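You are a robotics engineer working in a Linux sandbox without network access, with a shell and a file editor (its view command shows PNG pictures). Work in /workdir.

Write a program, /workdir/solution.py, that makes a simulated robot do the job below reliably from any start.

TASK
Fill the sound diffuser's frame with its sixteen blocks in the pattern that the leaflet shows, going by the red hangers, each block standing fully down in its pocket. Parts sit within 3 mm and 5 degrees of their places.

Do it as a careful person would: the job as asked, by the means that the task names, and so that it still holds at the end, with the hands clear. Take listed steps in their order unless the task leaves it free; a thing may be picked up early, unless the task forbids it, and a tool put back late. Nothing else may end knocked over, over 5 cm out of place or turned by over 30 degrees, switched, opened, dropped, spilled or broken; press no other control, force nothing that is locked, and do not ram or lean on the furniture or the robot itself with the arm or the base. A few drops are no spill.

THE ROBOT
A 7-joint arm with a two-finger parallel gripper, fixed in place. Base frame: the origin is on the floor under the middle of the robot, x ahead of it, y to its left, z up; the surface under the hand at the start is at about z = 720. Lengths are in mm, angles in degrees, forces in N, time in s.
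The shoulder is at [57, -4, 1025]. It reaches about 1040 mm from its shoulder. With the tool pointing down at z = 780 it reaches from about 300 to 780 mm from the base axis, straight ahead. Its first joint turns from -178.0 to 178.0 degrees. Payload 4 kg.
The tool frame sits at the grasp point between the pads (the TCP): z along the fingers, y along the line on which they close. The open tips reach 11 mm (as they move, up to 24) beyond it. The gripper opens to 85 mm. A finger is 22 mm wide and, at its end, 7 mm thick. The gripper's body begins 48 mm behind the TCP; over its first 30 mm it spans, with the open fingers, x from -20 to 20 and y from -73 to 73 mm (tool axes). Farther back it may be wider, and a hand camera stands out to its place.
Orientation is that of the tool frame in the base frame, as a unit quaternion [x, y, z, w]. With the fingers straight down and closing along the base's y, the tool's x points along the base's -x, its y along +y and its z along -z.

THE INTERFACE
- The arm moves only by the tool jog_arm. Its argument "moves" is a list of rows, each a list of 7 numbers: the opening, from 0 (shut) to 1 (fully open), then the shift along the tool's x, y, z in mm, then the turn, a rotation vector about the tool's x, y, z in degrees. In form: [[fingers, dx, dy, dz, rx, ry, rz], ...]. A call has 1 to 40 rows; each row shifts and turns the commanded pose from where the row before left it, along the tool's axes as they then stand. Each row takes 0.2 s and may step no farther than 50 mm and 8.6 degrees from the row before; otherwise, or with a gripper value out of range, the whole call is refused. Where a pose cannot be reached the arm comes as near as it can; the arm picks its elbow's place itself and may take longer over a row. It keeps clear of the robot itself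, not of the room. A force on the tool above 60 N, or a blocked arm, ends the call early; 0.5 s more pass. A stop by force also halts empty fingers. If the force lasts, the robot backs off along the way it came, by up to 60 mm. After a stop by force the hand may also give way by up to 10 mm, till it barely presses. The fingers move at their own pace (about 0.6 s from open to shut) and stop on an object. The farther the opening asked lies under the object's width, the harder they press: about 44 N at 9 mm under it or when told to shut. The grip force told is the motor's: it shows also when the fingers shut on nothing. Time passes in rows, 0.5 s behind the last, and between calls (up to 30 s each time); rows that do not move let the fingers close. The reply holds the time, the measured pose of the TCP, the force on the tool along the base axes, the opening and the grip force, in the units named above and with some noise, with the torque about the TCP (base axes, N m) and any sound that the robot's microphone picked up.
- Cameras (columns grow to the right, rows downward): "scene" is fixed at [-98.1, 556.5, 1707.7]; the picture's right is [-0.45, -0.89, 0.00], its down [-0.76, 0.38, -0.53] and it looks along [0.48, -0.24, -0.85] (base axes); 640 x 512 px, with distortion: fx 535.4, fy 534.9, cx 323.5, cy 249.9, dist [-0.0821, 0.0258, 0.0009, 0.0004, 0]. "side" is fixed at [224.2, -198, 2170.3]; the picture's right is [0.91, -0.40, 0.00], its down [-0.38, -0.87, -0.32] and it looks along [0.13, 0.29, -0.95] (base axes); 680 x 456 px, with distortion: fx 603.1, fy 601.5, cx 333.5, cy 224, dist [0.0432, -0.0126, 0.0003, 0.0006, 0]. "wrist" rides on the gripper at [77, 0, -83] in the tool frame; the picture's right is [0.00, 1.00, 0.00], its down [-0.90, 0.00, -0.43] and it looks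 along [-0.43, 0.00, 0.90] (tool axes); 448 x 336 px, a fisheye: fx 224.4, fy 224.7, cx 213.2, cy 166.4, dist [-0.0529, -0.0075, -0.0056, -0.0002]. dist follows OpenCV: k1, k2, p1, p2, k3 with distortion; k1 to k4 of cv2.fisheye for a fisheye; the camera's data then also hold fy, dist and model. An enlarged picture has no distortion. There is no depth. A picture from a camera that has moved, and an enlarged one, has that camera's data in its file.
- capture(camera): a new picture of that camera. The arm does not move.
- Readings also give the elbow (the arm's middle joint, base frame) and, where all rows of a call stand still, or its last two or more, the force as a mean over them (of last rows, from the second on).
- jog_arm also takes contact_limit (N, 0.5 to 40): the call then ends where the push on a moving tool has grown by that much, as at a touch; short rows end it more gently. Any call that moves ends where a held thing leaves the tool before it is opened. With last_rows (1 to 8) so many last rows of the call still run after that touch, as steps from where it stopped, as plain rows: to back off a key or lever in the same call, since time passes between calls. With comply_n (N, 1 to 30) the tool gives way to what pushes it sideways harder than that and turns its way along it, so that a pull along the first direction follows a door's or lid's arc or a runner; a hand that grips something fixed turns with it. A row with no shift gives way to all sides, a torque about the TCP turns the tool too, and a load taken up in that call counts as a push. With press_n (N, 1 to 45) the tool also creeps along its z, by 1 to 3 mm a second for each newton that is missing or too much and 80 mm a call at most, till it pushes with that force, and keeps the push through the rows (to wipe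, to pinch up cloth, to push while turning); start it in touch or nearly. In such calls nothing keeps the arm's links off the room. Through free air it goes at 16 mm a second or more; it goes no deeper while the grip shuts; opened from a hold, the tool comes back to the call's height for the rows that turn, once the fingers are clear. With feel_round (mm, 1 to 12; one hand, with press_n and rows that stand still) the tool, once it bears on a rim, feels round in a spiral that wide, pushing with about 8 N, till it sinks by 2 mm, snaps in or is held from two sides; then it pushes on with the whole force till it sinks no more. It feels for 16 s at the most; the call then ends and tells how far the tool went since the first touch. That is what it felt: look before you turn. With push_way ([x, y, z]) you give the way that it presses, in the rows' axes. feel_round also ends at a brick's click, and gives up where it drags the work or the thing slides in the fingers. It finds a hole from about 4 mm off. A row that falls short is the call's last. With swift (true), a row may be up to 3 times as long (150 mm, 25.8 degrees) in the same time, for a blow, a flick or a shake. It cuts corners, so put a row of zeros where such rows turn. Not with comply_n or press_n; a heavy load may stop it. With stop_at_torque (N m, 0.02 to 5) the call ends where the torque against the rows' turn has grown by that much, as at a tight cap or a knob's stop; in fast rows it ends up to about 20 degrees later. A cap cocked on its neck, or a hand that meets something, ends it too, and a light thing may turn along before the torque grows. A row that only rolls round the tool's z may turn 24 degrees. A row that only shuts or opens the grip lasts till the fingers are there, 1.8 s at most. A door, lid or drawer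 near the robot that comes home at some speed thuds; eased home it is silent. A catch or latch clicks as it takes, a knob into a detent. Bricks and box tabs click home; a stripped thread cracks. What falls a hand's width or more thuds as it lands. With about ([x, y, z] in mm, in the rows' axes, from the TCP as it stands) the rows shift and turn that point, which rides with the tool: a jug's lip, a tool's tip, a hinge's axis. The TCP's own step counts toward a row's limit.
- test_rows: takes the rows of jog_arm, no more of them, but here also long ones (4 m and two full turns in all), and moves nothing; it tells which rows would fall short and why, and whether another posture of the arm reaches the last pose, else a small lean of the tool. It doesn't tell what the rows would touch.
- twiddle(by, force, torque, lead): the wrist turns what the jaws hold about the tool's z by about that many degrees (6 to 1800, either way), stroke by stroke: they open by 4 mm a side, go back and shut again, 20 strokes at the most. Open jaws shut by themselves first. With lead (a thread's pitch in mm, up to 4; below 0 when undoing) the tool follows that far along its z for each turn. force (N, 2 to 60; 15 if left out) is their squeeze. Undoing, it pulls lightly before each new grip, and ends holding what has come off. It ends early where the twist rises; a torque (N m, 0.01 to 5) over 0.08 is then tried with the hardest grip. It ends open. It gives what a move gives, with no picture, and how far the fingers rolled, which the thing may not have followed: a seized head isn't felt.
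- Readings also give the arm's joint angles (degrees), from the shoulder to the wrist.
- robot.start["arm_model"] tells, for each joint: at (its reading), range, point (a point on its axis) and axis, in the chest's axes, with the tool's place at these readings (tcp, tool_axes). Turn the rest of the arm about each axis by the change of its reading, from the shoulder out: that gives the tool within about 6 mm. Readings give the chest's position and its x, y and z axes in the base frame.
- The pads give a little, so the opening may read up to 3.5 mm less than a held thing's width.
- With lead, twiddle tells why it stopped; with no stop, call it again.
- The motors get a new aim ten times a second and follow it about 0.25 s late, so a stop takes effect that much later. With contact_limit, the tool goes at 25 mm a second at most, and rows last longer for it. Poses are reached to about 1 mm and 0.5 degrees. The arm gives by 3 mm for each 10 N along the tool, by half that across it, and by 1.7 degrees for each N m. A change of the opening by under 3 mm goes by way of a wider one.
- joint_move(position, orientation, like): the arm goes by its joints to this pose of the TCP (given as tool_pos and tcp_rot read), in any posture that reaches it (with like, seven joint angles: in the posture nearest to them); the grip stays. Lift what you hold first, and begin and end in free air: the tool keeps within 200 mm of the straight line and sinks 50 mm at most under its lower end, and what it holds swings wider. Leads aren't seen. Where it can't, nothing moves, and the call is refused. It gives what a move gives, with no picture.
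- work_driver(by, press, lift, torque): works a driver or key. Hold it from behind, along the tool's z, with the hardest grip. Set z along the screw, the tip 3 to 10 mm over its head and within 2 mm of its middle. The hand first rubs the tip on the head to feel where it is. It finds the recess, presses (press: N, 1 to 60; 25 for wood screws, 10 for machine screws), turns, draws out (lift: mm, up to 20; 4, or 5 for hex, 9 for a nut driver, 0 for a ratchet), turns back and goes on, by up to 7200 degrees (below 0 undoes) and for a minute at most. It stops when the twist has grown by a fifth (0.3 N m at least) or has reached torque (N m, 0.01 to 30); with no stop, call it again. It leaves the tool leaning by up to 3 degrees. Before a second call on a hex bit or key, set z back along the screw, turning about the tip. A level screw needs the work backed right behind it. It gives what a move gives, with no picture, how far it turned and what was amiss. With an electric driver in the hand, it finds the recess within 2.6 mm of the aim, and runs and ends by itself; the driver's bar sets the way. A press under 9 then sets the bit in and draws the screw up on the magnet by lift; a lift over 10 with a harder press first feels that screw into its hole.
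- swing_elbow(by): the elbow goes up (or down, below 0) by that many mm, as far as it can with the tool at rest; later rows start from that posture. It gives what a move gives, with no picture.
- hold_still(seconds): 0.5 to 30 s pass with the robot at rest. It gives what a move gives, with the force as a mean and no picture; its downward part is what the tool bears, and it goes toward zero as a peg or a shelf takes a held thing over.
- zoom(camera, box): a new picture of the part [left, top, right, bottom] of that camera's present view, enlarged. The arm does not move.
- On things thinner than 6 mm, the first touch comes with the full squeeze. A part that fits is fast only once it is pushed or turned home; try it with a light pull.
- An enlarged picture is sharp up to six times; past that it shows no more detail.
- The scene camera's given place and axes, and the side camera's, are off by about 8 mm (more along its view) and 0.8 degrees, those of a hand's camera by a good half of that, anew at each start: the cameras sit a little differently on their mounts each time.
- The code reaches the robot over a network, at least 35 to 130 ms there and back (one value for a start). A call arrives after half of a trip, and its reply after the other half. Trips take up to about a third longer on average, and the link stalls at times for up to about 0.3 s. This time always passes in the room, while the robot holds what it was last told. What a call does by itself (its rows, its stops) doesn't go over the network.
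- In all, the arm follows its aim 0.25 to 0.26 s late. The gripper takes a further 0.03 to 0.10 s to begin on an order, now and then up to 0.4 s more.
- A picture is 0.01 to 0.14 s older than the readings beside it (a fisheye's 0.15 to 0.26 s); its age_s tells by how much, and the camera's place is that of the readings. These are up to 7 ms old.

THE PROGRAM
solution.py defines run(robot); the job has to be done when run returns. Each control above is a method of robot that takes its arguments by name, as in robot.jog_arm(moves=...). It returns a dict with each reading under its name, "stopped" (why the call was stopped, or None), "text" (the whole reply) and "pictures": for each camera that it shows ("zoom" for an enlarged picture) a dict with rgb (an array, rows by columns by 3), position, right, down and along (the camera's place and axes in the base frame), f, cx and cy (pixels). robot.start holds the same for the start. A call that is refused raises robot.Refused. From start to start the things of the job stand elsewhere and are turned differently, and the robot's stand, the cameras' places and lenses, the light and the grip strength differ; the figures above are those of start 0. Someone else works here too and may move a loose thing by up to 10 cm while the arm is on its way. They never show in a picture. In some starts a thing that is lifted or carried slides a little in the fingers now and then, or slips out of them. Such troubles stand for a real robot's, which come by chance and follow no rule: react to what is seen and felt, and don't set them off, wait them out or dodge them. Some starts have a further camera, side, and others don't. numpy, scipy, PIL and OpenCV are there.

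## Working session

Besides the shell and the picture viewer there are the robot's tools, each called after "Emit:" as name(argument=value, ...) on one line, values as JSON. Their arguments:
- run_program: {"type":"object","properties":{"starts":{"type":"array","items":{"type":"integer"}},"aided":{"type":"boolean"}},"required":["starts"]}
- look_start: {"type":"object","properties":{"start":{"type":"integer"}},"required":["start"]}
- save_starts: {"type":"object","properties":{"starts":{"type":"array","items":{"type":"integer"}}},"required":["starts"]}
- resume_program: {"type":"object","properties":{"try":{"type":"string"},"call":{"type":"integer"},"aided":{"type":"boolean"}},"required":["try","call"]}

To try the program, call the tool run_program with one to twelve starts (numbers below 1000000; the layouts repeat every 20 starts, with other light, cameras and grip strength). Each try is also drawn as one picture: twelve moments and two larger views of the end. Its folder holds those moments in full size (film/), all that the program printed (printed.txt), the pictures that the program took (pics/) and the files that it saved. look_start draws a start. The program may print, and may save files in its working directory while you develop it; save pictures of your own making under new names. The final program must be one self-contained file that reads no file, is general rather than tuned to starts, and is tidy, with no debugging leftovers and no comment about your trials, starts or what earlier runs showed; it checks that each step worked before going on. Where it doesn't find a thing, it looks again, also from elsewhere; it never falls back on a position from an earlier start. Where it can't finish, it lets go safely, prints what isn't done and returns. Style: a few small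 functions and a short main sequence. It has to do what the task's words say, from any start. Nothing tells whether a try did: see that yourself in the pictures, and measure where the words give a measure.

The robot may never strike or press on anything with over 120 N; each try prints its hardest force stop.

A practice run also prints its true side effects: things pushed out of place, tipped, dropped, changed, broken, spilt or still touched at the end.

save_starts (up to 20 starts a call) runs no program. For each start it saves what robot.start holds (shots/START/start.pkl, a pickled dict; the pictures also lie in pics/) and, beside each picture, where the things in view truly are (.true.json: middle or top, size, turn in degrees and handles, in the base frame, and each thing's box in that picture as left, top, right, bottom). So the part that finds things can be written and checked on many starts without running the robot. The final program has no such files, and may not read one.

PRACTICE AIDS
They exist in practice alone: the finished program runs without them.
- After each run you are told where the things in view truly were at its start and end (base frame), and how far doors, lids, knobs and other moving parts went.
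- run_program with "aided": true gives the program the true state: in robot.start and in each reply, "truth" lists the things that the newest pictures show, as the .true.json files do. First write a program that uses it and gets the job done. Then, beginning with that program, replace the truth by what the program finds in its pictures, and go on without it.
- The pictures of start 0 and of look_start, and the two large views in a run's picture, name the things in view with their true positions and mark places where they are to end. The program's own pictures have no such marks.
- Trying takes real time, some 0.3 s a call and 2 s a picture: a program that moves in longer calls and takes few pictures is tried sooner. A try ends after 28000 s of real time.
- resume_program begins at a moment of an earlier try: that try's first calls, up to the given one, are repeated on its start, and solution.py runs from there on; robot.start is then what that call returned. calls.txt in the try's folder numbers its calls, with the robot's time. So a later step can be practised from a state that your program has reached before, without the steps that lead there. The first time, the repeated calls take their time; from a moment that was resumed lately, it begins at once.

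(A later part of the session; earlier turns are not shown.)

```bash
cd /workdir; cat src/f_plan.py
```

```text
# ---------------------------------------------------------------- planning grasps

STANDOFF, GRIP_DEPTH = 65.0, 21.0


@dataclass
class Grasp:
    """How to take a block. With a goal, the tool sets it down there; without, it can go into a pocket."""
    box: Box
    tool: np.ndarray
    opening: float
    held: Box
    cost: float
    goal: np.ndarray = None

    @property
    def standoff(self):
        return self.tool @ pose(-Z * STANDOFF)


@dataclass
class Spot:
    """A place for a block, with the radius of the bare table round it."""
    place: np.ndarray
    radius: float
    cost: float


def grips(kind):
    """Tool poses round a block, in its frame, with their slants from its long axis and how weakly they hold it."""
    top = HEIGHT[kind] / 2
    holds = [(0, 0, top + 11 - min(GRIP_DEPTH, top))]
    holds += itertools.product(range(15, 91, 15), (0, 8), np.r_[top - 4, np.arange(top - 12, -1, -13)])
    slant, out, up = np.array(holds).T
    G = pose(np.outer(out, X) + np.outer(up, Z), np.outer(slant, Y)) @ DOWN @ pose(-Z * PAD)
    G = np.concatenate([G, G @ turned(Z * 180)])
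    G = np.concatenate([end @ turned(Z * quarter) @ G for end in (np.eye(4), DOWN) for quarter in QUARTERS])
    return G, np.tile(slant, 16), np.tile((slant > 0) * (0.8 * (up > top - 8) + out / 20 + up / 100), 16)


def tilt_of(poses):
    return angle_between(poses[:, :3, 2], -Z)


def awkwardness(arm, poses):
    """Small where the tool points down, the arm is at ease, and nothing has gone wrong before."""
    again = sum((norm(poses[:, :3, 3] - T[:3, 3], axis=1) < 15) & (norm(turn_of(inv(T) @ poses), axis=1) < 12)
                for T in arm.spoilt)
    return tilt_of(poses) / 30 + 1.5 * ramp(arm.ease(poses), 25, 0) + abs(arm.postures(poses)[:, 6]) / 180 + again


def grasps(arm, box, obstacles, twist=np.zeros(3)):
    """The clear ways to take the block, best first. With a twist, the fingers turn it by that as they shut."""
    G, slant, weak = grips(box.kind)
    tools = nudged(box.T, np.r_[0, 0, 0, twist]) @ G
    floor = TABLE_Z + BOARD + 2
    usable = ((tilt_of(tools) < 80) & (arm.ease(tools) > 0) & (arm.ease(tools @ pose(-Z * STANDOFF)) > 0)
              & (lowest(tools, hand_boxes(WIDTH)) > floor))
    G, slant, weak, tools, found = G[usable], slant[usable], weak[usable], tools[usable], []
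    for opening in np.array([58.0, 48.0]) + 0.7 * norm(twist) if len(G) else ():
        hand, ways = hand_boxes(opening), [tools @ pose(-Z * back) for back in np.linspace(0, STANDOFF, 4)]
        room = np.min([clearances(way, hand, obstacles) for way in ways], axis=0)
        room = np.minimum(room, clearances(tools, hand_boxes(WIDTH), obstacles))
        free = (room > 2) & (clearances(tools, hand, [box]) > 2) & (lowest(tools, hand) > floor)
        cost = awkwardness(arm, tools) + 3 * ramp(room, 15, 0) ** 2 + 0.7 * (opening < 50) + norm(twist) / 10 + weak
        found += [(slant[k], Grasp(box, tools[k], opening, box.at(inv(G[k])), cost[k])) for k in np.nonzero(free)[0]]
    return sorted(found, key=lambda pair: pair[1].cost)


def free_spots(arm, bare, obstacles):
    """Places on the bare table with room round them, handy ones away from its edges first."""
    table, far = table_box(bare), norm(bare[:, :2] - arm.shoulder[:2], axis=1)
    places = bare[(far > 310) & (far < 640) & (bare[:, :2] % 20 == 0).all(1)]
    around = grid((-800, 800), (-800, 800), 10, TABLE_Z)
    radius = cKDTree(around[cKDTree(bare).query(around)[0] > 1]).query(places)[0]
    room = clearances(pose(places + 50 * Z), [span((-1, 1), (-1, 1), (-50, 50))], obstacles, 100.0)
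    edge = (table.half - abs(apply(inv(table.T), places)))[:, :2].min(1)
    cost = ((100 - room) / 30 + abs(norm(places[:, :2] - arm.shoulder[:2], axis=1) - 490) / 180
            + 1.5 * ramp(edge, 220, 60) + 0.5 * ramp(radius, 75, 45))
    spots = {}
    for k in np.argsort(cost):
        if radius[k] > 45 and room[k] > 55:
            spots.setdefault(tuple(places[k] // 80), Spot(places[k], radius[k], cost[k]))
    return list(spots.values())


def set_down_poses(arm, held, upward, origin, spots, obstacles):
    """Tool poses that rest the held block on the spots, its axis upward pointing up, with their costs; best first."""
    spots = [spot for spot in spots if spot.radius > norm(held.half * (1 - abs(upward))) + 10]
    if not spots:
        return []
    lean = unit(np.cross(upward, Z) + 1e-6 * X) * angle_between(upward, Z)
    places = np.array([spot.place for spot in spots]) + Z * (held.half @ abs(upward))
    costs = np.repeat([spot.cost for spot in spots] + norm(places - origin, axis=1) / 400, 18)
    rests = pose(places[:, None], np.outer(np.arange(0, 360, 20), Z)).reshape(-1, 4, 4) @ turned(lean)
    tools, hand = rests @ inv(held.T), hand_boxes(58.0)
    usable = ((arm.ease(tools) > 4) & (arm.ease(tools @ pose(-Z * STANDOFF)) > 0) & (tilt_of(tools) < 92)
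              & (lowest(tools, hand) > TABLE_Z + 4) & (lowest(tools, hand[6:]) > TABLE_Z + BOARD + 5))
    if not usable.any():
        return []
    tools, rests = tools[usable], rests[usable]
    radial = abs(np.sum(rests[:, :3, 2] * unit(rests[:, :3, 3] * [1, 1, 0]), axis=1))
    room = np.minimum(clearances(tools, hand, obstacles), clearances(tools @ pose(-Z * STANDOFF), hand, obstacles))
    costs = costs[usable] + awkwardness(arm, tools) + 2 * radial + 3 * ramp(room, 30, 0) ** 2
    return [(tools[k], costs[k]) for k in np.argsort(costs) if room[k] > 8]


def upper_end(held):
    """The end of a held block that is turned towards the hand."""
    return Z * np.sign(-held.T[2, 2] + 0.01 * inv(held.T)[2, 3] / held.half[2])


def workable(arm, grasp, obstacles):
    """Whether the hand gets to the block from where it is, and away with it."""
    loaded = hand_boxes(WIDTH) + [grasp.held]
    goal = arm.aloft(grasp.tool, loaded) if grasp.goal is None else grasp.goal
    return (arm.route(arm.tool, grasp.standoff, hand_boxes(grasp.opening), obstacles + [grasp.box]) is not None
            and arm.route(grasp.tool, goal, loaded, obstacles) is not None)


def plan_from_top(arm, box, obstacles):
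    """A grasp by the block's end, with which it can go into a pocket; None if there is none."""
    ways = [grasp for slant, grasp in grasps(arm, box, obstacles) if slant == 0 and tilt_of(grasp.tool[None]) < 50]
    return next((grasp for grasp in ways if workable(arm, grasp, obstacles)), None)


def plan_move(arm, box, obstacles, spots, upright, twists=(np.zeros(3),)):
    """A grasp and a free spot to set the block down on, upright or else on the side that it rests on."""
    ways = sorted((grasp for twist in twists for _, grasp in grasps(arm, box, obstacles, twist)), key=lambda g: g.cost)
    plans, rests = [], {}
    for grasp in ways[:150]:
        upward = upper_end(grasp.held) if upright else upper_side(box.T)
        key = tuple(np.r_[grasp.held.T[:3, :3] @ upward * 100, grasp.held.middle, abs(upward[2])].round())
        if key not in rests:
            rests[key] = set_down_poses(arm, grasp.held, upward, box.middle, spots, obstacles)
        plans += [replace(grasp, goal=goal, cost=grasp.cost + cost) for goal, cost in rests[key][:3]]
    plans.sort(key=lambda plan: plan.cost)
    return next((plan for plan in plans[:40] if workable(arm, plan, obstacles)), None)


def plan_next(arm, kind, wanted, loose, fixed, bare):
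    """The next grasp: of one of the wanted blocks, else of a block that is in the way of one; None if there is none.

    Only a block of the given kind may be taken for a pocket; others are taken to be set down on the table.
    """
    def others(*boxes):
        return [box for box in loose + fixed if box not in boxes]

    def plans():
        yield from (plan_from_top(arm, box, others(box)) for box in wanted if box.kind == kind)
        spots = free_spots(arm, bare, others())
        for upright, box in itertools.product((True, False), wanted):
            yield plan_move(arm, box, others(box), spots, upright)
        for box in wanted:
            near = sorted((b for b in loose if b is not box and norm(b.middle - box.middle) < 220),
                          key=lambda b: (not grasps(arm, box, others(box, b)), norm(b.middle - box.middle)))
            away = [spot for spot in spots if norm(spot.place - box.middle) > 200]
            if grasps(arm, box, others(box, *near)):
                for blocker, upright in itertools.product(near, (True, False)):
                    yield plan_move(arm, blocker, others(blocker), away, upright)
        for box in wanted:
            twists = [axis * angle for axis in (box.T[:3, 2], Z) for angle in (-24, -12, 12, 24)]
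            yield plan_move(arm, box, others(box), spots, False, twists)

    return next(filter(None, plans()), None)
```

Emit:
run_program(starts=[163,164,165,166,168,170,171,172,175,177,178,179])

```text
start 163: the program ran to its end; ended at 1076 s after 534 calls; force stops 0; side effects: none; picture: runs/015_start163/film.png
truly, at the start (base frame, mm): diffuser frame middle [450.0, -40.0, 736.0], turned 49.0 degrees; low diffuser block middle [432.0, -380.0, 744.0], turned 97.0 degrees; medium diffuser block middle [547.0, -278.0, 769.0], turned 22.0 degrees; short diffuser block middle [440.0, -451.0, 756.0], turned 60.0 degrees; tall diffuser block middle [685.0, -439.0, 772.0], turned 163.0 degrees; tall diffuser block middle [679.0, -353.0, 772.0], turned 169.0 degrees; short diffuser block middle [563.0, -418.0, 756.0], turned -169.0 degrees; medium diffuser block middle [634.0, -191.0, 740.0], turned -6.0 degrees; low diffuser block middle [350.0, -315.0, 735.0], turned 87.0 degrees; short diffuser block middle [490.0, 315.0, 756.0], turned 139.0 degrees; tall diffuser block middle [590.0, 151.0, 772.0], turned -149.0 degrees; low diffuser block middle [395.0, 211.0, 740.0], turned 81.0 degrees; medium diffuser block middle [503.0, 159.0, 740.0], turned 164.0 degrees; medium diffuser block middle [581.0, 300.0, 769.0], turned -6.0 degrees; low diffuser block middle [460.0, 416.0, 744.0], turned 143.0 degrees; tall diffuser block middle [745.0, 378.0, 772.0], turned 37.0 degrees
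truly, at the end (base frame, mm): diffuser frame middle [450.0, -40.0, 736.0], turned 49.0 degrees; low diffuser block middle [474.0, -31.0, 755.0], turned 139.0 degrees; medium diffuser block middle [449.0, -128.0, 780.0], turned 49.0 degrees; short diffuser block middle [415.0, -99.0, 767.0], turned 49.0 degrees; tall diffuser block middle [435.0, 63.0, 792.0], turned 139.0 degrees; tall diffuser block middle [444.0, -65.0, 792.0], turned 49.0 degrees; short diffuser block middle [406.0, 29.0, 767.0], turned -41.0 degrees; medium diffuser block middle [376.0, -6.0, 780.0], turned -41.0 degrees; low diffuser block middle [478.0, -94.0, 755.0], turned 49.0 degrees; short diffuser block middle [537.0, -26.0, 767.0], turned 49.0 degrees; tall diffuser block middle [508.0, -60.0, 792.0], turned 139.0 degrees; low diffuser block middle [347.0, -40.0, 755.0], turned 49.0 degrees; medium diffuser block middle [440.0, -1.0, 780.0], turned -41.0 degrees; medium diffuser block middle [503.0, 3.0, 780.0], turned -41.0 degrees; low diffuser block middle [469.0, 33.0, 755.0], turned -131.0 degrees; tall diffuser block middle [381.0, -69.0, 792.0], turned -41.0 degrees
Looking again, because a block has slipped out of the fingers.
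Done: all sixteen blocks stand in their pockets as the leaflet shows.

start 164: the program ran to its end; ended at 1116 s after 551 calls; force stops 0; side effects: none; picture: runs/015_start164/film.png
truly, at the start (base frame, mm): diffuser frame middle [406.0, -187.0, 736.0], turned 171.0 degrees; low diffuser block middle [278.0, -525.0, 735.0], turned -16.0 degrees; medium diffuser block middle [477.0, -457.0, 769.0], turned 62.0 degrees; short diffuser block middle [308.0, -595.0, 747.0], turned -136.0 degrees; tall diffuser block middle [573.0, -671.0, 772.0], turned -75.0 degrees; tall diffuser block middle [564.0, -502.0, 781.0], turned -171.0 degrees; short diffuser block middle [470.0, -527.0, 756.0], turned -65.0 degrees; medium diffuser block middle [455.0, -349.0, 740.0], turned 50.0 degrees; low diffuser block middle [394.0, -484.0, 744.0], turned 174.0 degrees; short diffuser block middle [370.0, 176.0, 756.0], turned -175.0 degrees; tall diffuser block middle [632.0, 8.0, 740.0], turned 39.0 degrees; low diffuser block middle [428.0, -1.0, 735.0], turned -38.0 degrees; medium diffuser block middle [470.0, 94.0, 769.0], turned -88.0 degrees; medium diffuser block middle [638.0, 186.0, 740.0], turned 52.0 degrees; low diffuser block middle [394.0, 246.0, 744.0], turned -91.0 degrees; tall diffuser block middle [682.0, 301.0, 772.0], turned -85.0 degrees
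truly, at the end (base frame, mm): diffuser frame middle [406.0, -187.0, 736.0], turned 171.0 degrees; low diffuser block middle [437.0, -134.0, 755.0], turned 82.0 degrees; medium diffuser block middle [417.0, -268.0, 780.0], turned 81.0 degrees; short diffuser block middle [373.0, -261.0, 767.0], turned -99.0 degrees; tall diffuser block middle [328.0, -254.0, 792.0], turned 172.0 degrees; tall diffuser block middle [393.0, -127.0, 792.0], turned -9.0 degrees; short diffuser block middle [348.0, -121.0, 767.0], turned -8.0 degrees; medium diffuser block middle [380.0, -216.0, 780.0], turned 171.0 degrees; low diffuser block middle [386.0, -172.0, 755.0], turned 171.0 degrees; short diffuser block middle [475.0, -185.0, 767.0], turned 171.0 degrees; tall diffuser block middle [431.0, -179.0, 792.0], turned 171.0 degrees; low diffuser block middle [461.0, -275.0, 755.0], turned 171.0 degrees; medium diffuser block middle [482.0, -141.0, 780.0], turned -99.0 degrees; medium diffuser block middle [342.0, -165.0, 780.0], turned 172.0 degrees; low diffuser block middle [335.0, -210.0, 755.0], turned -98.0 degrees; tall diffuser block middle [468.0, -230.0, 792.0], turned -99.0 degrees
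Looking again, because a block has slipped out of the fingers.
Done: all sixteen blocks stand in their pockets as the leaflet shows.

start 165: the program ran to its end; ended at 1247 s after 605 calls; force stops 0; side effects: none; picture: runs/015_start165/film.png
truly, at the start (base frame, mm): diffuser frame middle [520.0, -85.0, 736.0], turned -76.0 degrees; low diffuser block middle [470.0, -454.0, 744.0], turned -106.0 degrees; medium diffuser block middle [570.0, -324.0, 769.0], turned -90.0 degrees; short diffuser block middle [575.0, -611.0, 747.0], turned -27.0 degrees; tall diffuser block middle [766.0, -513.0, 772.0], turned 177.0 degrees; tall diffuser block middle [646.0, -426.0, 781.0], turned 167.0 degrees; short diffuser block middle [570.0, -476.0, 756.0], turned -94.0 degrees; medium diffuser block middle [764.0, -367.0, 760.0], turned -74.0 degrees; low diffuser block middle [501.0, -284.0, 742.0], turned 62.0 degrees; short diffuser block middle [421.0, 227.0, 747.0], turned -122.0 degrees; tall diffuser block middle [714.0, 239.0, 772.0], turned -72.0 degrees; low diffuser block middle [497.0, 151.0, 741.0], turned -23.0 degrees; medium diffuser block middle [560.0, 228.0, 769.0], turned 95.0 degrees; medium diffuser block middle [628.0, 279.0, 769.0], turned 77.0 degrees; low diffuser block middle [424.0, 404.0, 735.0], turned 157.0 degrees; tall diffuser block middle [619.0, 443.0, 772.0], turned 63.0 degrees
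truly, at the end (base frame, mm): diffuser frame middle [520.0, -85.0, 736.0], turned -76.0 degrees; low diffuser block middle [460.0, -77.0, 755.0], turned -76.0 degrees; medium diffuser block middle [558.0, -98.0, 780.0], turned -76.0 degrees; short diffuser block middle [482.0, -164.0, 767.0], turned -76.0 degrees; tall diffuser block middle [471.0, -121.0, 792.0], turned 105.0 degrees; tall diffuser block middle [503.0, -65.0, 792.0], turned 104.0 degrees; short diffuser block middle [492.0, -22.0, 767.0], turned -76.0 degrees; medium diffuser block middle [449.0, -33.0, 780.0], turned -166.0 degrees; low diffuser block middle [569.0, -142.0, 755.0], turned 105.0 degrees; short diffuser block middle [602.0, -87.0, 767.0], turned -165.0 degrees; tall diffuser block middle [613.0, -130.0, 792.0], turned -76.0 degrees; low diffuser block middle [579.0, 1.0, 755.0], turned 14.0 degrees; medium diffuser block middle [591.0, -44.0, 780.0], turned 104.0 degrees; medium diffuser block middle [526.0, -153.0, 780.0], turned 104.0 degrees; low diffuser block middle [514.0, -109.0, 755.0], turned 104.0 degrees; tall diffuser block middle [536.0, -11.0, 792.0], turned 14.0 degrees
Looking again, because a block has slipped out of the fingers.
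Looking again, because a block has slipped out of the fingers.
Done: all sixteen blocks stand in their pockets as the leaflet shows.

start 166: the program ran to its end; ended at 960 s after 512 calls; force stops 0; side effects: none; picture: runs/015_start166/film.png
truly, at the start (base frame, mm): diffuser frame middle [441.0, -132.0, 736.0], turned -154.0 degrees; low diffuser block middle [417.0, -494.0, 744.0], turned -176.0 degrees; medium diffuser block middle [514.0, -459.0, 769.0], turned -82.0 degrees; short diffuser block middle [340.0, -444.0, 747.0], turned -6.0 degrees; tall diffuser block middle [666.0, -547.0, 772.0], turned 41.0 degrees; tall diffuser block middle [595.0, -481.0, 781.0], turned 83.0 degrees; short diffuser block middle [580.0, -569.0, 756.0], turned -53.0 degrees; medium diffuser block middle [582.0, -345.0, 740.0], turned 39.0 degrees; low diffuser block middle [424.0, -342.0, 735.0], turned 85.0 degrees; short diffuser block middle [444.0, 170.0, 756.0], turned -92.0 degrees; tall diffuser block middle [612.0, 69.0, 781.0], turned -135.0 degrees; low diffuser block middle [415.0, 79.0, 744.0], turned 129.0 degrees; medium diffuser block middle [520.0, 94.0, 769.0], turned -88.0 degrees; medium diffuser block middle [714.0, 209.0, 760.0], turned -6.0 degrees; low diffuser block middle [444.0, 246.0, 744.0], turned -91.0 degrees; tall diffuser block middle [524.0, 345.0, 772.0], turned -92.0 degrees
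truly, at the end (base frame, mm): diffuser frame middle [441.0, -132.0, 736.0], turned -154.0 degrees; low diffuser block middle [416.0, -132.0, 755.0], turned 116.0 degrees; medium diffuser block middle [477.0, -52.0, 780.0], turned -63.0 degrees; short diffuser block middle [456.0, -212.0, 767.0], turned 26.0 degrees; tall diffuser block middle [395.0, -92.0, 792.0], turned -154.0 degrees; tall diffuser block middle [517.0, -132.0, 792.0], turned -153.0 degrees; short diffuser block middle [356.0, -112.0, 767.0], turned -64.0 degrees; medium diffuser block middle [376.0, -152.0, 780.0], turned -63.0 degrees; low diffuser block middle [436.0, -71.0, 755.0], turned 117.0 degrees; short diffuser block middle [496.0, -92.0, 767.0], turned -63.0 degrees; tall diffuser block middle [416.0, -233.0, 792.0], turned 117.0 degrees; low diffuser block middle [537.0, -173.0, 755.0], turned 26.0 degrees; medium diffuser block middle [496.0, -193.0, 780.0], turned -154.0 degrees; medium diffuser block middle [436.0, -172.0, 780.0], turned -63.0 degrees; low diffuser block middle [396.0, -192.0, 755.0], turned 116.0 degrees; tall diffuser block middle [456.0, -111.0, 792.0], turned -64.0 degrees
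Done: all sixteen blocks stand in their pockets as the leaflet shows.

start 168: the program ran to its end; ended at 905 s after 477 calls; force stops 0; side effects: none; picture: runs/015_start168/film.png
truly, at the start (base frame, mm): diffuser frame middle [459.0, -163.0, 736.0], turned 107.0 degrees; low diffuser block middle [451.0, -453.0, 744.0], turned -98.0 degrees; medium diffuser block middle [514.0, -409.0, 769.0], turned 33.0 degrees; short diffuser block middle [422.0, -563.0, 756.0], turned 21.0 degrees; tall diffuser block middle [612.0, -556.0, 781.0], turned 4.0 degrees; tall diffuser block middle [724.0, -430.0, 772.0], turned -23.0 degrees; short diffuser block middle [511.0, -501.0, 756.0], turned 7.0 degrees; medium diffuser block middle [576.0, -343.0, 760.0], turned -99.0 degrees; low diffuser block middle [442.0, -342.0, 735.0], turned 131.0 degrees; short diffuser block middle [461.0, 122.0, 756.0], turned -4.0 degrees; tall diffuser block middle [661.0, 61.0, 772.0], turned -151.0 degrees; low diffuser block middle [453.0, 22.0, 735.0], turned 178.0 degrees; medium diffuser block middle [504.0, 16.0, 740.0], turned 58.0 degrees; medium diffuser block middle [591.0, 154.0, 769.0], turned -25.0 degrees; low diffuser block middle [364.0, 176.0, 735.0], turned 22.0 degrees; tall diffuser block middle [592.0, 276.0, 781.0], turned 13.0 degrees
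truly, at the end (base frame, mm): diffuser frame middle [459.0, -163.0, 736.0], turned 107.0 degrees; low diffuser block middle [407.0, -108.0, 755.0], turned -73.0 degrees; medium diffuser block middle [450.0, -95.0, 780.0], turned 107.0 degrees; short diffuser block middle [433.0, -194.0, 767.0], turned 107.0 degrees; tall diffuser block middle [446.0, -238.0, 792.0], turned 17.0 degrees; tall diffuser block middle [364.0, -121.0, 792.0], turned 17.0 degrees; short diffuser block middle [377.0, -164.0, 767.0], turned 107.0 degrees; medium diffuser block middle [420.0, -151.0, 780.0], turned -73.0 degrees; low diffuser block middle [403.0, -251.0, 755.0], turned 107.0 degrees; short diffuser block middle [493.0, -81.0, 767.0], turned 17.0 degrees; tall diffuser block middle [477.0, -181.0, 792.0], turned -163.0 degrees; low diffuser block middle [463.0, -138.0, 755.0], turned -163.0 degrees; medium diffuser block middle [390.0, -207.0, 780.0], turned -163.0 degrees; medium diffuser block middle [533.0, -210.0, 780.0], turned 17.0 degrees; low diffuser block middle [519.0, -168.0, 755.0], turned 17.0 degrees; tall diffuser block middle [506.0, -124.0, 792.0], turned 18.0 degrees
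Done: all sixteen blocks stand in their pockets as the leaflet shows.

start 170: the program ran to its end; ended at 1116 s after 578 calls; force stops 0; side effects: none; picture: runs/015_start170/film.png
truly, at the start (base frame, mm): diffuser frame middle [448.0, -102.0, 736.0], turned 21.0 degrees; low diffuser block middle [434.0, -496.0, 744.0], turned -94.0 degrees; medium diffuser block middle [503.0, -454.0, 769.0], turned 0.0 degrees; short diffuser block middle [411.0, -558.0, 756.0], turned 48.0 degrees; tall diffuser block middle [537.0, -585.0, 781.0], turned -68.0 degrees; tall diffuser block middle [586.0, -493.0, 781.0], turned -87.0 degrees; short diffuser block middle [520.0, -513.0, 756.0], turned 109.0 degrees; medium diffuser block middle [622.0, -345.0, 760.0], turned -8.0 degrees; low diffuser block middle [438.0, -289.0, 735.0], turned 159.0 degrees; short diffuser block middle [486.0, 126.0, 756.0], turned 71.0 degrees; tall diffuser block middle [667.0, 71.0, 772.0], turned 34.0 degrees; low diffuser block middle [414.0, 110.0, 744.0], turned 74.0 degrees; medium diffuser block middle [551.0, 72.0, 769.0], turned -90.0 degrees; medium diffuser block middle [709.0, 166.0, 760.0], turned -51.0 degrees; low diffuser block middle [475.0, 366.0, 735.0], turned -131.0 degrees; tall diffuser block middle [774.0, 245.0, 772.0], turned 175.0 degrees
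truly, at the end (base frame, mm): diffuser frame middle [448.0, -102.0, 736.0], turned 21.0 degrees; low diffuser block middle [357.0, -53.0, 755.0], turned 21.0 degrees; medium diffuser block middle [405.0, -179.0, 780.0], turned -69.0 degrees; short diffuser block middle [415.0, -78.0, 767.0], turned -69.0 degrees; tall diffuser block middle [431.0, -121.0, 792.0], turned 111.0 degrees; tall diffuser block middle [489.0, -147.0, 792.0], turned 111.0 degrees; short diffuser block middle [389.0, -137.0, 767.0], turned -159.0 degrees; medium diffuser block middle [456.0, -62.0, 780.0], turned 21.0 degrees; low diffuser block middle [472.0, -104.0, 755.0], turned -159.0 degrees; short diffuser block middle [531.0, -129.0, 767.0], turned 111.0 degrees; tall diffuser block middle [482.0, -4.0, 792.0], turned 21.0 degrees; low diffuser block middle [498.0, -46.0, 755.0], turned 111.0 degrees; medium diffuser block middle [514.0, -88.0, 780.0], turned -69.0 degrees; medium diffuser block middle [398.0, -36.0, 780.0], turned -69.0 degrees; low diffuser block middle [447.0, -162.0, 755.0], turned -159.0 degrees; tall diffuser block middle [373.0, -94.0, 792.0], turned -159.0 degrees
Looking again, because a block has slipped out of the fingers.
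Done: all sixteen blocks stand in their pockets as the leaflet shows.

start 171: the program ran to its end; ended at 1113 s after 569 calls; force stops 0; side effects: none; picture: runs/015_start171/film.png
truly, at the start (base frame, mm): diffuser frame middle [511.0, -71.0, 736.0], turned 82.0 degrees; low diffuser block middle [369.0, -418.0, 735.0], turned -95.0 degrees; medium diffuser block middle [525.0, -284.0, 760.0], turned 123.0 degrees; short diffuser block middle [421.0, -490.0, 756.0], turned -55.0 degrees; tall diffuser block middle [596.0, -526.0, 781.0], turned -91.0 degrees; tall diffuser block middle [584.0, -459.0, 781.0], turned 157.0 degrees; short diffuser block middle [492.0, -501.0, 756.0], turned 50.0 degrees; medium diffuser block middle [641.0, -297.0, 760.0], turned 55.0 degrees; low diffuser block middle [347.0, -216.0, 735.0], turned 3.0 degrees; short diffuser block middle [458.0, 221.0, 756.0], turned -100.0 degrees; tall diffuser block middle [667.0, 92.0, 772.0], turned -167.0 degrees; low diffuser block middle [470.0, 120.0, 744.0], turned -66.0 degrees; medium diffuser block middle [536.0, 129.0, 769.0], turned -168.0 degrees; medium diffuser block middle [670.0, 179.0, 760.0], turned -8.0 degrees; low diffuser block middle [457.0, 325.0, 744.0], turned 129.0 degrees; tall diffuser block middle [625.0, 263.0, 781.0], turned -11.0 degrees
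truly, at the end (base frame, mm): diffuser frame middle [511.0, -71.0, 736.0], turned 82.0 degrees; low diffuser block middle [487.0, 0.0, 755.0], turned -7.0 degrees; medium diffuser block middle [431.0, -83.0, 780.0], turned 82.0 degrees; short diffuser block middle [514.0, -140.0, 767.0], turned -8.0 degrees; tall diffuser block middle [443.0, 6.0, 792.0], turned -98.0 degrees; tall diffuser block middle [470.0, -133.0, 792.0], turned -98.0 degrees; short diffuser block middle [475.0, -89.0, 767.0], turned 83.0 degrees; medium diffuser block middle [482.0, -44.0, 780.0], turned 82.0 degrees; low diffuser block middle [564.0, -101.0, 755.0], turned -7.0 degrees; short diffuser block middle [576.0, -12.0, 767.0], turned -97.0 degrees; tall diffuser block middle [570.0, -57.0, 792.0], turned 172.0 degrees; low diffuser block middle [526.0, -51.0, 755.0], turned -97.0 degrees; medium diffuser block middle [559.0, -145.0, 780.0], turned 173.0 degrees; medium diffuser block middle [532.0, -5.0, 780.0], turned -98.0 degrees; low diffuser block middle [425.0, -128.0, 755.0], turned 82.0 degrees; tall diffuser block middle [520.0, -95.0, 792.0], turned -7.0 degrees
Looking again, because a block has slipped out of the fingers.
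Looking again, because a block has slipped out of the fingers.
Done: all sixteen blocks stand in their pockets as the leaflet shows.

start 172: the program ran to its end; ended at 898 s after 474 calls; force stops 0; side effects: none; picture: runs/015_start172/film.png
truly, at the start (base frame, mm): diffuser frame middle [485.0, -39.0, 736.0], turned -99.0 degrees; low diffuser block middle [349.0, -354.0, 735.0], turned -66.0 degrees; medium diffuser block middle [558.0, -221.0, 740.0], turned 9.0 degrees; short diffuser block middle [350.0, -456.0, 747.0], turned 40.0 degrees; tall diffuser block middle [633.0, -565.0, 772.0], turned 36.0 degrees; tall diffuser block middle [608.0, -439.0, 781.0], turned -16.0 degrees; short diffuser block middle [520.0, -476.0, 756.0], turned -94.0 degrees; medium diffuser block middle [627.0, -298.0, 769.0], turned -118.0 degrees; low diffuser block middle [466.0, -210.0, 735.0], turned 142.0 degrees; short diffuser block middle [312.0, 158.0, 747.0], turned 72.0 degrees; tall diffuser block middle [570.0, 193.0, 781.0], turned 169.0 degrees; low diffuser block middle [436.0, 121.0, 735.0], turned 63.0 degrees; medium diffuser block middle [524.0, 134.0, 760.0], turned -99.0 degrees; medium diffuser block middle [546.0, 263.0, 769.0], turned -106.0 degrees; low diffuser block middle [395.0, 356.0, 740.0], turned -31.0 degrees; tall diffuser block middle [601.0, 449.0, 740.0], turned 85.0 degrees
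truly, at the end (base frame, mm): diffuser frame middle [485.0, -39.0, 736.0], turned -99.0 degrees; low diffuser block middle [507.0, -111.0, 755.0], turned -9.0 degrees; medium diffuser block middle [440.0, 37.0, 780.0], turned 171.0 degrees; short diffuser block middle [522.0, -22.0, 767.0], turned 81.0 degrees; tall diffuser block middle [425.0, -52.0, 792.0], turned 81.0 degrees; tall diffuser block middle [529.0, 23.0, 792.0], turned -9.0 degrees; short diffuser block middle [418.0, -97.0, 767.0], turned -99.0 degrees; medium diffuser block middle [514.0, -66.0, 780.0], turned -99.0 degrees; low diffuser block middle [470.0, -59.0, 755.0], turned 171.0 degrees; short diffuser block middle [559.0, -74.0, 767.0], turned -9.0 degrees; tall diffuser block middle [552.0, -118.0, 792.0], turned 171.0 degrees; low diffuser block middle [573.0, 15.0, 755.0], turned -9.0 degrees; medium diffuser block middle [566.0, -29.0, 780.0], turned 171.0 degrees; medium diffuser block middle [463.0, -104.0, 780.0], turned 171.0 degrees; low diffuser block middle [433.0, -7.0, 755.0], turned -99.0 degrees; tall diffuser block middle [478.0, -15.0, 792.0], turned -9.0 degrees
Done: all sixteen blocks stand in their pockets as the leaflet shows.

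start 175: the program ran to its end; ended at 967 s after 496 calls; force stops 0; side effects: none; picture: runs/015_start175/film.png
truly, at the start (base frame, mm): diffuser frame middle [379.0, 318.0, 736.0], turned -173.0 degrees; low diffuser block middle [609.0, 92.0, 744.0], turned -89.0 degrees; medium diffuser block middle [620.0, 246.0, 769.0], turned 49.0 degrees; short diffuser block middle [656.0, -19.0, 752.0], turned 108.0 degrees; tall diffuser block middle [915.0, 242.0, 772.0], turned 31.0 degrees; tall diffuser block middle [712.0, 232.0, 781.0], turned 35.0 degrees; short diffuser block middle [721.0, 79.0, 756.0], turned 43.0 degrees; medium diffuser block middle [671.0, 329.0, 764.0], turned 20.0 degrees; low diffuser block middle [498.0, 123.0, 740.0], turned 175.0 degrees; short diffuser block middle [136.0, 528.0, 756.0], turned -70.0 degrees; tall diffuser block middle [362.0, 573.0, 740.0], turned -128.0 degrees; low diffuser block middle [192.0, 420.0, 735.0], turned 179.0 degrees; medium diffuser block middle [245.0, 469.0, 760.0], turned 174.0 degrees; medium diffuser block middle [258.0, 654.0, 769.0], turned 76.0 degrees; low diffuser block middle [46.0, 546.0, 735.0], turned 33.0 degrees; tall diffuser block middle [189.0, 726.0, 781.0], turned -114.0 degrees
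truly, at the end (base frame, mm): diffuser frame middle [379.0, 318.0, 736.0], turned -173.0 degrees; low diffuser block middle [316.0, 276.0, 755.0], turned -83.0 degrees; medium diffuser block middle [411.0, 243.0, 780.0], turned 7.0 degrees; short diffuser block middle [405.0, 288.0, 767.0], turned 97.0 degrees; tall diffuser block middle [450.0, 294.0, 792.0], turned 7.0 degrees; tall diffuser block middle [400.0, 333.0, 792.0], turned 8.0 degrees; short diffuser block middle [367.0, 238.0, 767.0], turned 7.0 degrees; medium diffuser block middle [361.0, 283.0, 780.0], turned -83.0 degrees; low diffuser block middle [394.0, 377.0, 755.0], turned -173.0 degrees; short diffuser block middle [444.0, 339.0, 767.0], turned -173.0 degrees; tall diffuser block middle [349.0, 372.0, 792.0], turned -83.0 degrees; low diffuser block middle [455.0, 249.0, 755.0], turned -173.0 degrees; medium diffuser block middle [438.0, 383.0, 780.0], turned -173.0 degrees; medium diffuser block middle [310.0, 322.0, 780.0], turned 97.0 degrees; low diffuser block middle [355.0, 327.0, 755.0], turned -83.0 degrees; tall diffuser block middle [321.0, 232.0, 792.0], turned -173.0 degrees
Done: all sixteen blocks stand in their pockets as the leaflet shows.

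start 177: the program ran to its end; ended at 1108 s after 545 calls; force stops 0; side effects: none; picture: runs/015_start177/film.png
truly, at the start (base frame, mm): diffuser frame middle [405.0, 25.0, 736.0], turned -6.0 degrees; low diffuser block middle [320.0, -284.0, 735.0], turned 155.0 degrees; medium diffuser block middle [505.0, -171.0, 760.0], turned 68.0 degrees; short diffuser block middle [282.0, -396.0, 747.0], turned 142.0 degrees; tall diffuser block middle [551.0, -444.0, 781.0], turned -80.0 degrees; tall diffuser block middle [640.0, -396.0, 740.0], turned 54.0 degrees; short diffuser block middle [470.0, -426.0, 756.0], turned -94.0 degrees; medium diffuser block middle [622.0, -212.0, 740.0], turned -41.0 degrees; low diffuser block middle [403.0, -207.0, 735.0], turned 116.0 degrees; short diffuser block middle [441.0, 314.0, 756.0], turned 125.0 degrees; tall diffuser block middle [606.0, 123.0, 740.0], turned 15.0 degrees; low diffuser block middle [315.0, 304.0, 735.0], turned 104.0 degrees; medium diffuser block middle [470.0, 244.0, 769.0], turned -88.0 degrees; medium diffuser block middle [550.0, 335.0, 769.0], turned 118.0 degrees; low diffuser block middle [392.0, 423.0, 744.0], turned -128.0 degrees; tall diffuser block middle [666.0, 386.0, 772.0], turned 59.0 degrees
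truly, at the end (base frame, mm): diffuser frame middle [405.0, 25.0, 736.0], turned -6.0 degrees; low diffuser block middle [475.0, 52.0, 755.0], turned 174.0 degrees; medium diffuser block middle [430.0, 57.0, 780.0], turned 84.0 degrees; short diffuser block middle [466.0, -37.0, 767.0], turned 174.0 degrees; tall diffuser block middle [480.0, 97.0, 792.0], turned -6.0 degrees; tall diffuser block middle [381.0, 17.0, 792.0], turned -6.0 degrees; short diffuser block middle [336.0, 21.0, 767.0], turned -96.0 degrees; medium diffuser block middle [332.0, -24.0, 780.0], turned 174.0 degrees; low diffuser block middle [377.0, -28.0, 755.0], turned 84.0 degrees; short diffuser block middle [435.0, 101.0, 767.0], turned -5.0 degrees; tall diffuser block middle [422.0, -33.0, 792.0], turned -6.0 degrees; low diffuser block middle [426.0, 12.0, 755.0], turned 84.0 degrees; medium diffuser block middle [471.0, 8.0, 780.0], turned -96.0 degrees; medium diffuser block middle [390.0, 106.0, 780.0], turned 84.0 degrees; low diffuser block middle [345.0, 111.0, 755.0], turned -96.0 degrees; tall diffuser block middle [341.0, 66.0, 792.0], turned -6.0 degrees
Looking again, because a block has slipped out of the fingers.
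Done: all sixteen blocks stand in their pockets as the leaflet shows.

start 178: the program ran to its end; ended at 1433 s after 705 calls; force stops 0; side effects: none; picture: runs/015_start178/film.png
truly, at the start (base frame, mm): diffuser frame middle [506.0, 35.0, 736.0], turned 29.0 degrees; low diffuser block middle [473.0, -310.0, 744.0], turned -125.0 degrees; medium diffuser block middle [485.0, -155.0, 760.0], turned -16.0 degrees; short diffuser block middle [363.0, -378.0, 740.0], turned -12.0 degrees; tall diffuser block middle [593.0, -487.0, 740.0], turned -38.0 degrees; tall diffuser block middle [621.0, -342.0, 781.0], turned 83.0 degrees; short diffuser block middle [549.0, -392.0, 756.0], turned -107.0 degrees; medium diffuser block middle [762.0, -201.0, 760.0], turned -39.0 degrees; low diffuser block middle [407.0, -181.0, 740.0], turned -151.0 degrees; short diffuser block middle [512.0, 391.0, 756.0], turned 180.0 degrees; tall diffuser block middle [679.0, 236.0, 772.0], turned 111.0 degrees; low diffuser block middle [384.0, 220.0, 735.0], turned -23.0 degrees; medium diffuser block middle [536.0, 295.0, 769.0], turned -168.0 degrees; medium diffuser block middle [604.0, 321.0, 769.0], turned -136.0 degrees; low diffuser block middle [444.0, 446.0, 744.0], turned -91.0 degrees; tall diffuser block middle [608.0, 510.0, 772.0], turned -45.0 degrees
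truly, at the end (base frame, mm): diffuser frame middle [506.0, 35.0, 736.0], turned 29.0 degrees; low diffuser block middle [514.0, -25.0, 755.0], turned -61.0 degrees; medium diffuser block middle [448.0, 93.0, 780.0], turned -61.0 degrees; short diffuser block middle [453.0, -8.0, 767.0], turned 29.0 degrees; tall diffuser block middle [493.0, 15.0, 792.0], turned 29.0 degrees; tall diffuser block middle [527.0, 137.0, 792.0], turned 119.0 degrees; short diffuser block middle [487.0, 115.0, 767.0], turned -61.0 degrees; medium diffuser block middle [476.0, -47.0, 780.0], turned -61.0 degrees; low diffuser block middle [532.0, 37.0, 755.0], turned -150.0 degrees; short diffuser block middle [593.0, 19.0, 767.0], turned -150.0 degrees; tall diffuser block middle [554.0, -3.0, 792.0], turned 120.0 degrees; low diffuser block middle [548.0, 98.0, 755.0], turned -61.0 degrees; medium diffuser block middle [571.0, 59.0, 780.0], turned -150.0 degrees; medium diffuser block middle [510.0, 76.0, 780.0], turned -151.0 degrees; low diffuser block middle [410.0, 71.0, 755.0], turned -150.0 degrees; tall diffuser block middle [431.0, 32.0, 792.0], turned -151.0 degrees
Looking again, because a block has slipped out of the fingers.
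Looking again, because a block has slipped out of the fingers.
Looking again, because a block has slipped out of the fingers.
Done: all sixteen blocks stand in their pockets as the leaflet shows.

start 179: the program ran to its end; ended at 1907 s after 917 calls; force stops 0; side effects: none; picture: runs/015_start179/film.png
truly, at the start (base frame, mm): diffuser frame middle [390.0, -119.0, 736.0], turned -98.0 degrees; low diffuser block middle [375.0, -424.0, 744.0], turned -52.0 degrees; medium diffuser block middle [438.0, -384.0, 769.0], turned -173.0 degrees; short diffuser block middle [405.0, -579.0, 752.0], turned 78.0 degrees; tall diffuser block middle [519.0, -669.0, 772.0], turned -117.0 degrees; tall diffuser block middle [662.0, -448.0, 740.0], turned 138.0 degrees; short diffuser block middle [470.0, -526.0, 756.0], turned -94.0 degrees; medium diffuser block middle [610.0, -404.0, 760.0], turned 15.0 degrees; low diffuser block middle [374.0, -319.0, 739.0], turned -166.0 degrees; short diffuser block middle [377.0, 156.0, 756.0], turned 173.0 degrees; tall diffuser block middle [491.0, 33.0, 740.0], turned -152.0 degrees; low diffuser block middle [278.0, 37.0, 735.0], turned 17.0 degrees; medium diffuser block middle [403.0, 42.0, 760.0], turned 83.0 degrees; medium diffuser block middle [570.0, 214.0, 769.0], turned -155.0 degrees; low diffuser block middle [376.0, 239.0, 744.0], turned -131.0 degrees; tall diffuser block middle [526.0, 310.0, 781.0], turned -99.0 degrees
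truly, at the end (base frame, mm): diffuser frame middle [390.0, -119.0, 736.0], turned -97.0 degrees; low diffuser block middle [375.0, -140.0, 755.0], turned -7.0 degrees; medium diffuser block middle [471.0, -106.0, 780.0], turned -97.0 degrees; short diffuser block middle [326.0, -179.0, 767.0], turned -97.0 degrees; tall diffuser block middle [382.0, -95.0, 792.0], turned 82.0 degrees; tall diffuser block middle [331.0, -133.0, 792.0], turned -7.0 degrees; short diffuser block middle [427.0, -100.0, 767.0], turned -7.0 degrees; medium diffuser block middle [343.0, -44.0, 780.0], turned 83.0 degrees; low diffuser block middle [476.0, -62.0, 755.0], turned 173.0 degrees; short diffuser block middle [465.0, -151.0, 767.0], turned 172.0 degrees; tall diffuser block middle [432.0, -56.0, 792.0], turned -98.0 degrees; low diffuser block middle [337.0, -89.0, 755.0], turned -8.0 degrees; medium diffuser block middle [370.0, -184.0, 780.0], turned 82.0 degrees; medium diffuser block middle [421.0, -145.0, 780.0], turned 173.0 degrees; low diffuser block middle [414.0, -190.0, 755.0], turned 172.0 degrees; tall diffuser block middle [460.0, -195.0, 792.0], turned -97.0 degrees
Looking again, because a block has slipped out of the fingers.
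Looking again, because a block has slipped out of the fingers.
Looking again, because a block has slipped out of the fingers.
Looking again, because a block has slipped out of the fingers.
Looking again, because a block has slipped out of the fingers.
Looking again, because a block has slipped out of the fingers.
Done: all sixteen blocks stand in their pockets as the leaflet shows.
```

```bash
cd /workdir; cat chk2.py; python chk2.py <<'E'
163 450 -40 49; 474 -31 755 139; 449 -128 780 49; 415 -99 767 49; 435 63 792 139; 444 -65 792 49; 406 29 767 -41; 376 -6 780 -41; 478 -94 755 49; 537 -26 767 49; 508 -60 792 139; 347 -40 755 49; 440 -1 780 -41; 503 3 780 -41; 469 33 755 -131; 381 -69 792 -41
164 406 -187 171; 437 -134 755 82; 417 -268 780 81; 373 -261 767 -99; 328 -254 792 172; 393 -127 792 -9; 348 -121 767 -8; 380 -216 780 171; 386 -172 755 171; 475 -185 767 171; 431 -179 792 171; 461 -275 755 171; 482 -141 780 -99; 342 -165 780 172; 335 -210 755 -98; 468 -230 792 -99
165 520 -85 -76; 460 -77 755 -76; 558 -98 780 -76; 482 -164 767 -76; 471 -121 792 105; 503 -65 792 104; 492 -22 767 -76; 449 -33 780 -166; 569 -142 755 105; 602 -87 767 -165; 613 -130 792 -76; 579 1 755 14; 591 -44 780 104; 526 -153 780 104; 514 -109 755 104; 536 -11 792 14
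166 441 -132 -154; 416 -132 755 116; 477 -52 780 -63; 456 -212 767 26; 395 -92 792 -154; 517 -132 792 -153; 356 -112 767 -64; 376 -152 780 -63; 436 -71 755 117; 496 -92 767 -63; 416 -233 792 117; 537 -173 755 26; 496 -193 780 -154; 436 -172 780 -63; 396 -192 755 116; 456 -111 792 -64
168 459 -163 107; 407 -108 755 -73; 450 -95 780 107; 433 -194 767 107; 446 -238 792 17; 364 -121 792 17; 377 -164 767 107; 420 -151 780 -73; 403 -251 755 107; 493 -81 767 17; 477 -181 792 -163; 463 -138 755 -163; 390 -207 780 -163; 533 -210 780 17; 519 -168 755 17; 506 -124 792 18
170 448 -102 21; 357 -53 755 21; 405 -179 780 -69; 415 -78 767 -69; 431 -121 792 111; 489 -147 792 111; 389 -137 767 -159; 456 -62 780 21; 472 -104 755 -159; 531 -129 767 111; 482 -4 792 21; 498 -46 755 111; 514 -88 780 -69; 398 -36 780 -69; 447 -162 755 -159; 373 -94 792 -159
171 511 -71 82; 487 0 755 -7; 431 -83 780 82; 514 -140 767 -8; 443 6 792 -98; 470 -133 792 -98; 475 -89 767 83; 482 -44 780 82; 564 -101 755 -7; 576 -12 767 -97; 570 -57 792 172; 526 -51 755 -97; 559 -145 780 173; 532 -5 780 -98; 425 -128 755 82; 520 -95 792 -7
172 485 -39 -99; 507 -111 755 -9; 440 37 780 171; 522 -22 767 81; 425 -52 792 81; 529 23 792 -9; 418 -97 767 -99; 514 -66 780 -99; 470 -59 755 171; 559 -74 767 -9; 552 -118 792 171; 573 15 755 -9; 566 -29 780 171; 463 -104 780 171; 433 -7 755 -99; 478 -15 792 -9
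175 379 318 -173; 316 276 755 -83; 411 243 780 7; 405 288 767 97; 450 294 792 7; 400 333 792 8; 367 238 767 7; 361 283 780 -83; 394 377 755 -173; 444 339 767 -173; 349 372 792 -83; 455 249 755 -173; 438 383 780 -173; 310 322 780 97; 355 327 755 -83; 321 232 792 -173
177 405 25 -6; 475 52 755 174; 430 57 780 84; 466 -37 767 174; 480 97 792 -6; 381 17 792 -6; 336 21 767 -96; 332 -24 780 174; 377 -28 755 84; 435 101 767 -5; 422 -33 792 -6; 426 12 755 84; 471 8 780 -96; 390 106 780 84; 345 111 755 -96; 341 66 792 -6
178 506 35 29; 514 -25 755 -61; 448 93 780 -61; 453 -8 767 29; 493 15 792 29; 527 137 792 119; 487 115 767 -61; 476 -47 780 -61; 532 37 755 -150; 593 19 767 -150; 554 -3 792 120; 548 98 755 -61; 571 59 780 -150; 510 76 780 -151; 410 71 755 -150; 431 32 792 -151
179 390 -119 -97; 375 -140 755 -7; 471 -106 780 -97; 326 -179 767 -97; 382 -95 792 82; 331 -133 792 -7; 427 -100 767 -7; 343 -44 780 83; 476 -62 755 173; 465 -151 767 172; 432 -56 792 -98; 337 -89 755 -8; 370 -184 780 82; 421 -145 780 173; 414 -190 755 172; 460 -195 792 -97
E
ls runs/015_start179 runs/015_start179/film
```

```text
from chk import check
import sys
ORDER='ctobbotcobcttcb'; Z=dict(c=755,o=767,t=780,b=792)
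for line in sys.stdin:
    if not line.strip(): continue
    v=[float(x) for x in line.replace(';',' ').split()]
    s,fx,fy,yaw=v[:4]; r=v[4:]; assert len(r)==60,(s,len(r))
    print(int(s),*check([fx,fy],yaw,[(k,r[4*i:4*i+3],r[4*i+3]) for i,k in enumerate(ORDER)]))
163 15 listed, worst 0.8 mm, unlisted cells ['o'] OK
164 15 listed, worst 1.6 mm, unlisted cells ['o'] OK
165 15 listed, worst 1.7 mm, unlisted cells ['o'] OK
166 15 listed, worst 1.5 mm, unlisted cells ['o'] OK
168 15 listed, worst 1.1 mm, unlisted cells ['o'] OK
170 15 listed, worst 1.6 mm, unlisted cells ['o'] OK
171 15 listed, worst 1.6 mm, unlisted cells ['o'] OK
172 15 listed, worst 1.0 mm, unlisted cells ['o'] OK
175 15 listed, worst 1.5 mm, unlisted cells ['o'] OK
177 15 listed, worst 1.5 mm, unlisted cells ['o'] OK
178 15 listed, worst 1.7 mm, unlisted cells ['o'] OK
179 15 listed, worst 1.5 mm, unlisted cells ['o'] OK
runs/015_start179:
calls.txt
film
film.png
pics
printed.txt
solution.py

runs/015_start179/film:
00_0s.png
01_34s.png
02_123s.png
03_182s.png
04_295s.png
05_424s.png
06_654s.png
07_910s.png
08_1142s.png
09_1336s.png
10_1649s.png
11_1907s.png
```

View /workdir/runs/015_start179/film.png

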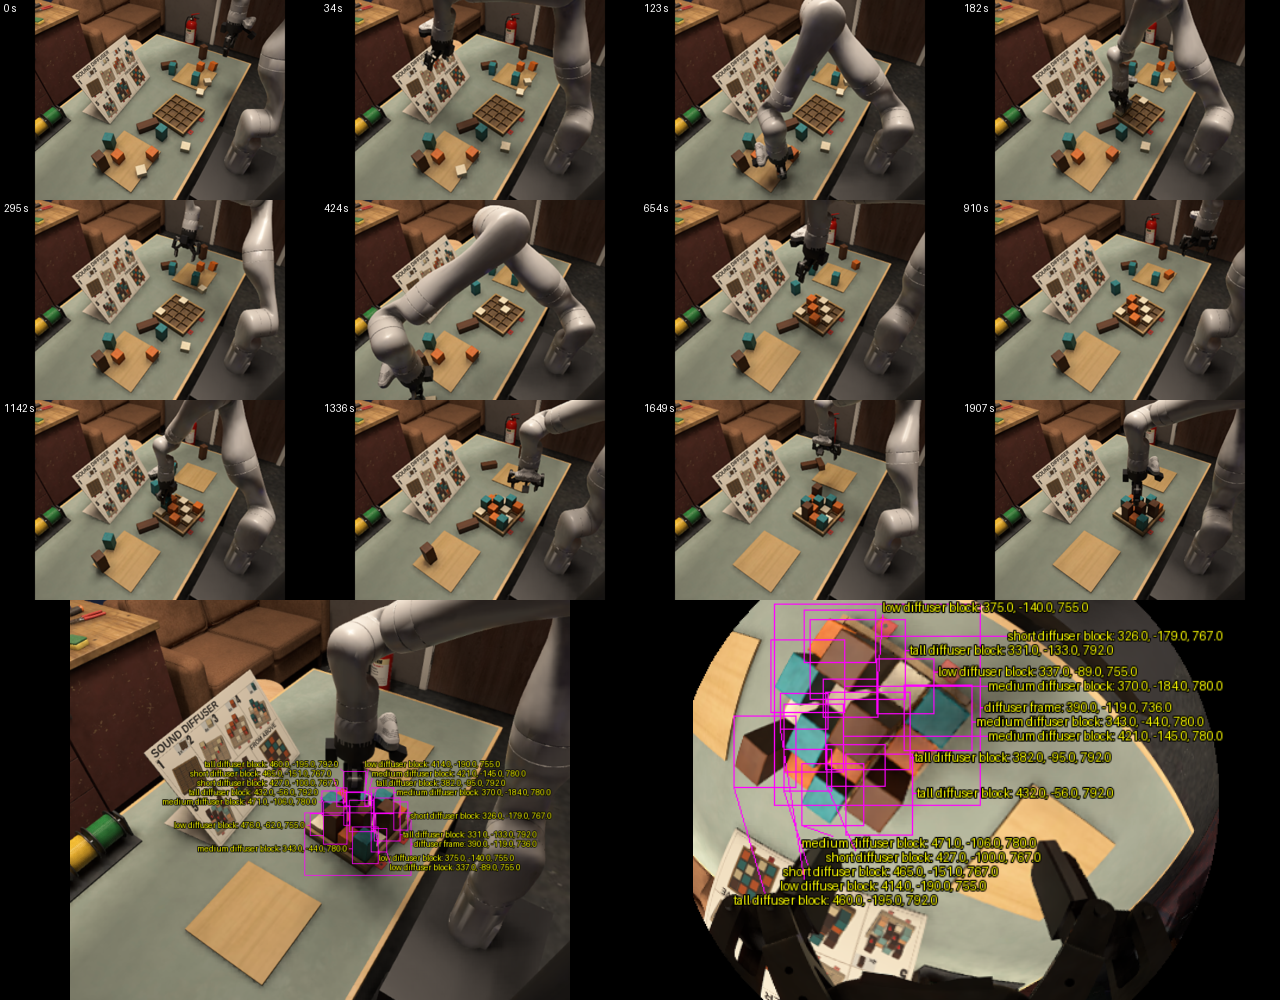

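```bash
cd /workdir; cat fin.py | head -30; ls runs/015_start179/pics | tail -14; cmp solution.py runs/015_start179/solution.py && echo same
```

```text
from rp import *
import json,os
class Fin:
    def __init__(s,d):
        s.d=glob.glob('runs/'+d+'*')[0]; s.files=sorted(f for f in glob.glob(s.d+'/pics/*.png') if 'scene' not in f and 'side' not in f)[1:]
        s.mount=pickle.load(open('mount.pkl','rb'))
    def view(s,k,opening=85.):
        f=s.files[k]; p=json.load(open(f[:-4]+'.json')); p['rgb']=cv2.imread(f)[...,::-1].copy()
        C=camera_pose(p); return View(p,C,placed(C@inv(s.mount),finger_boxes(opening)))
if not os.path.exists('mount.pkl'): pickle.dump(Run('011_start81').mount,open('mount.pkl','wb'))
962_wrist.json
962_wrist.png
965_wrist.json
965_wrist.png
968_wrist.json
968_wrist.png
971_zoom.json
971_zoom.png
973_zoom.json
973_zoom.png
975_zoom.json
975_zoom.png
977_zoom.json
977_zoom.png
same
```

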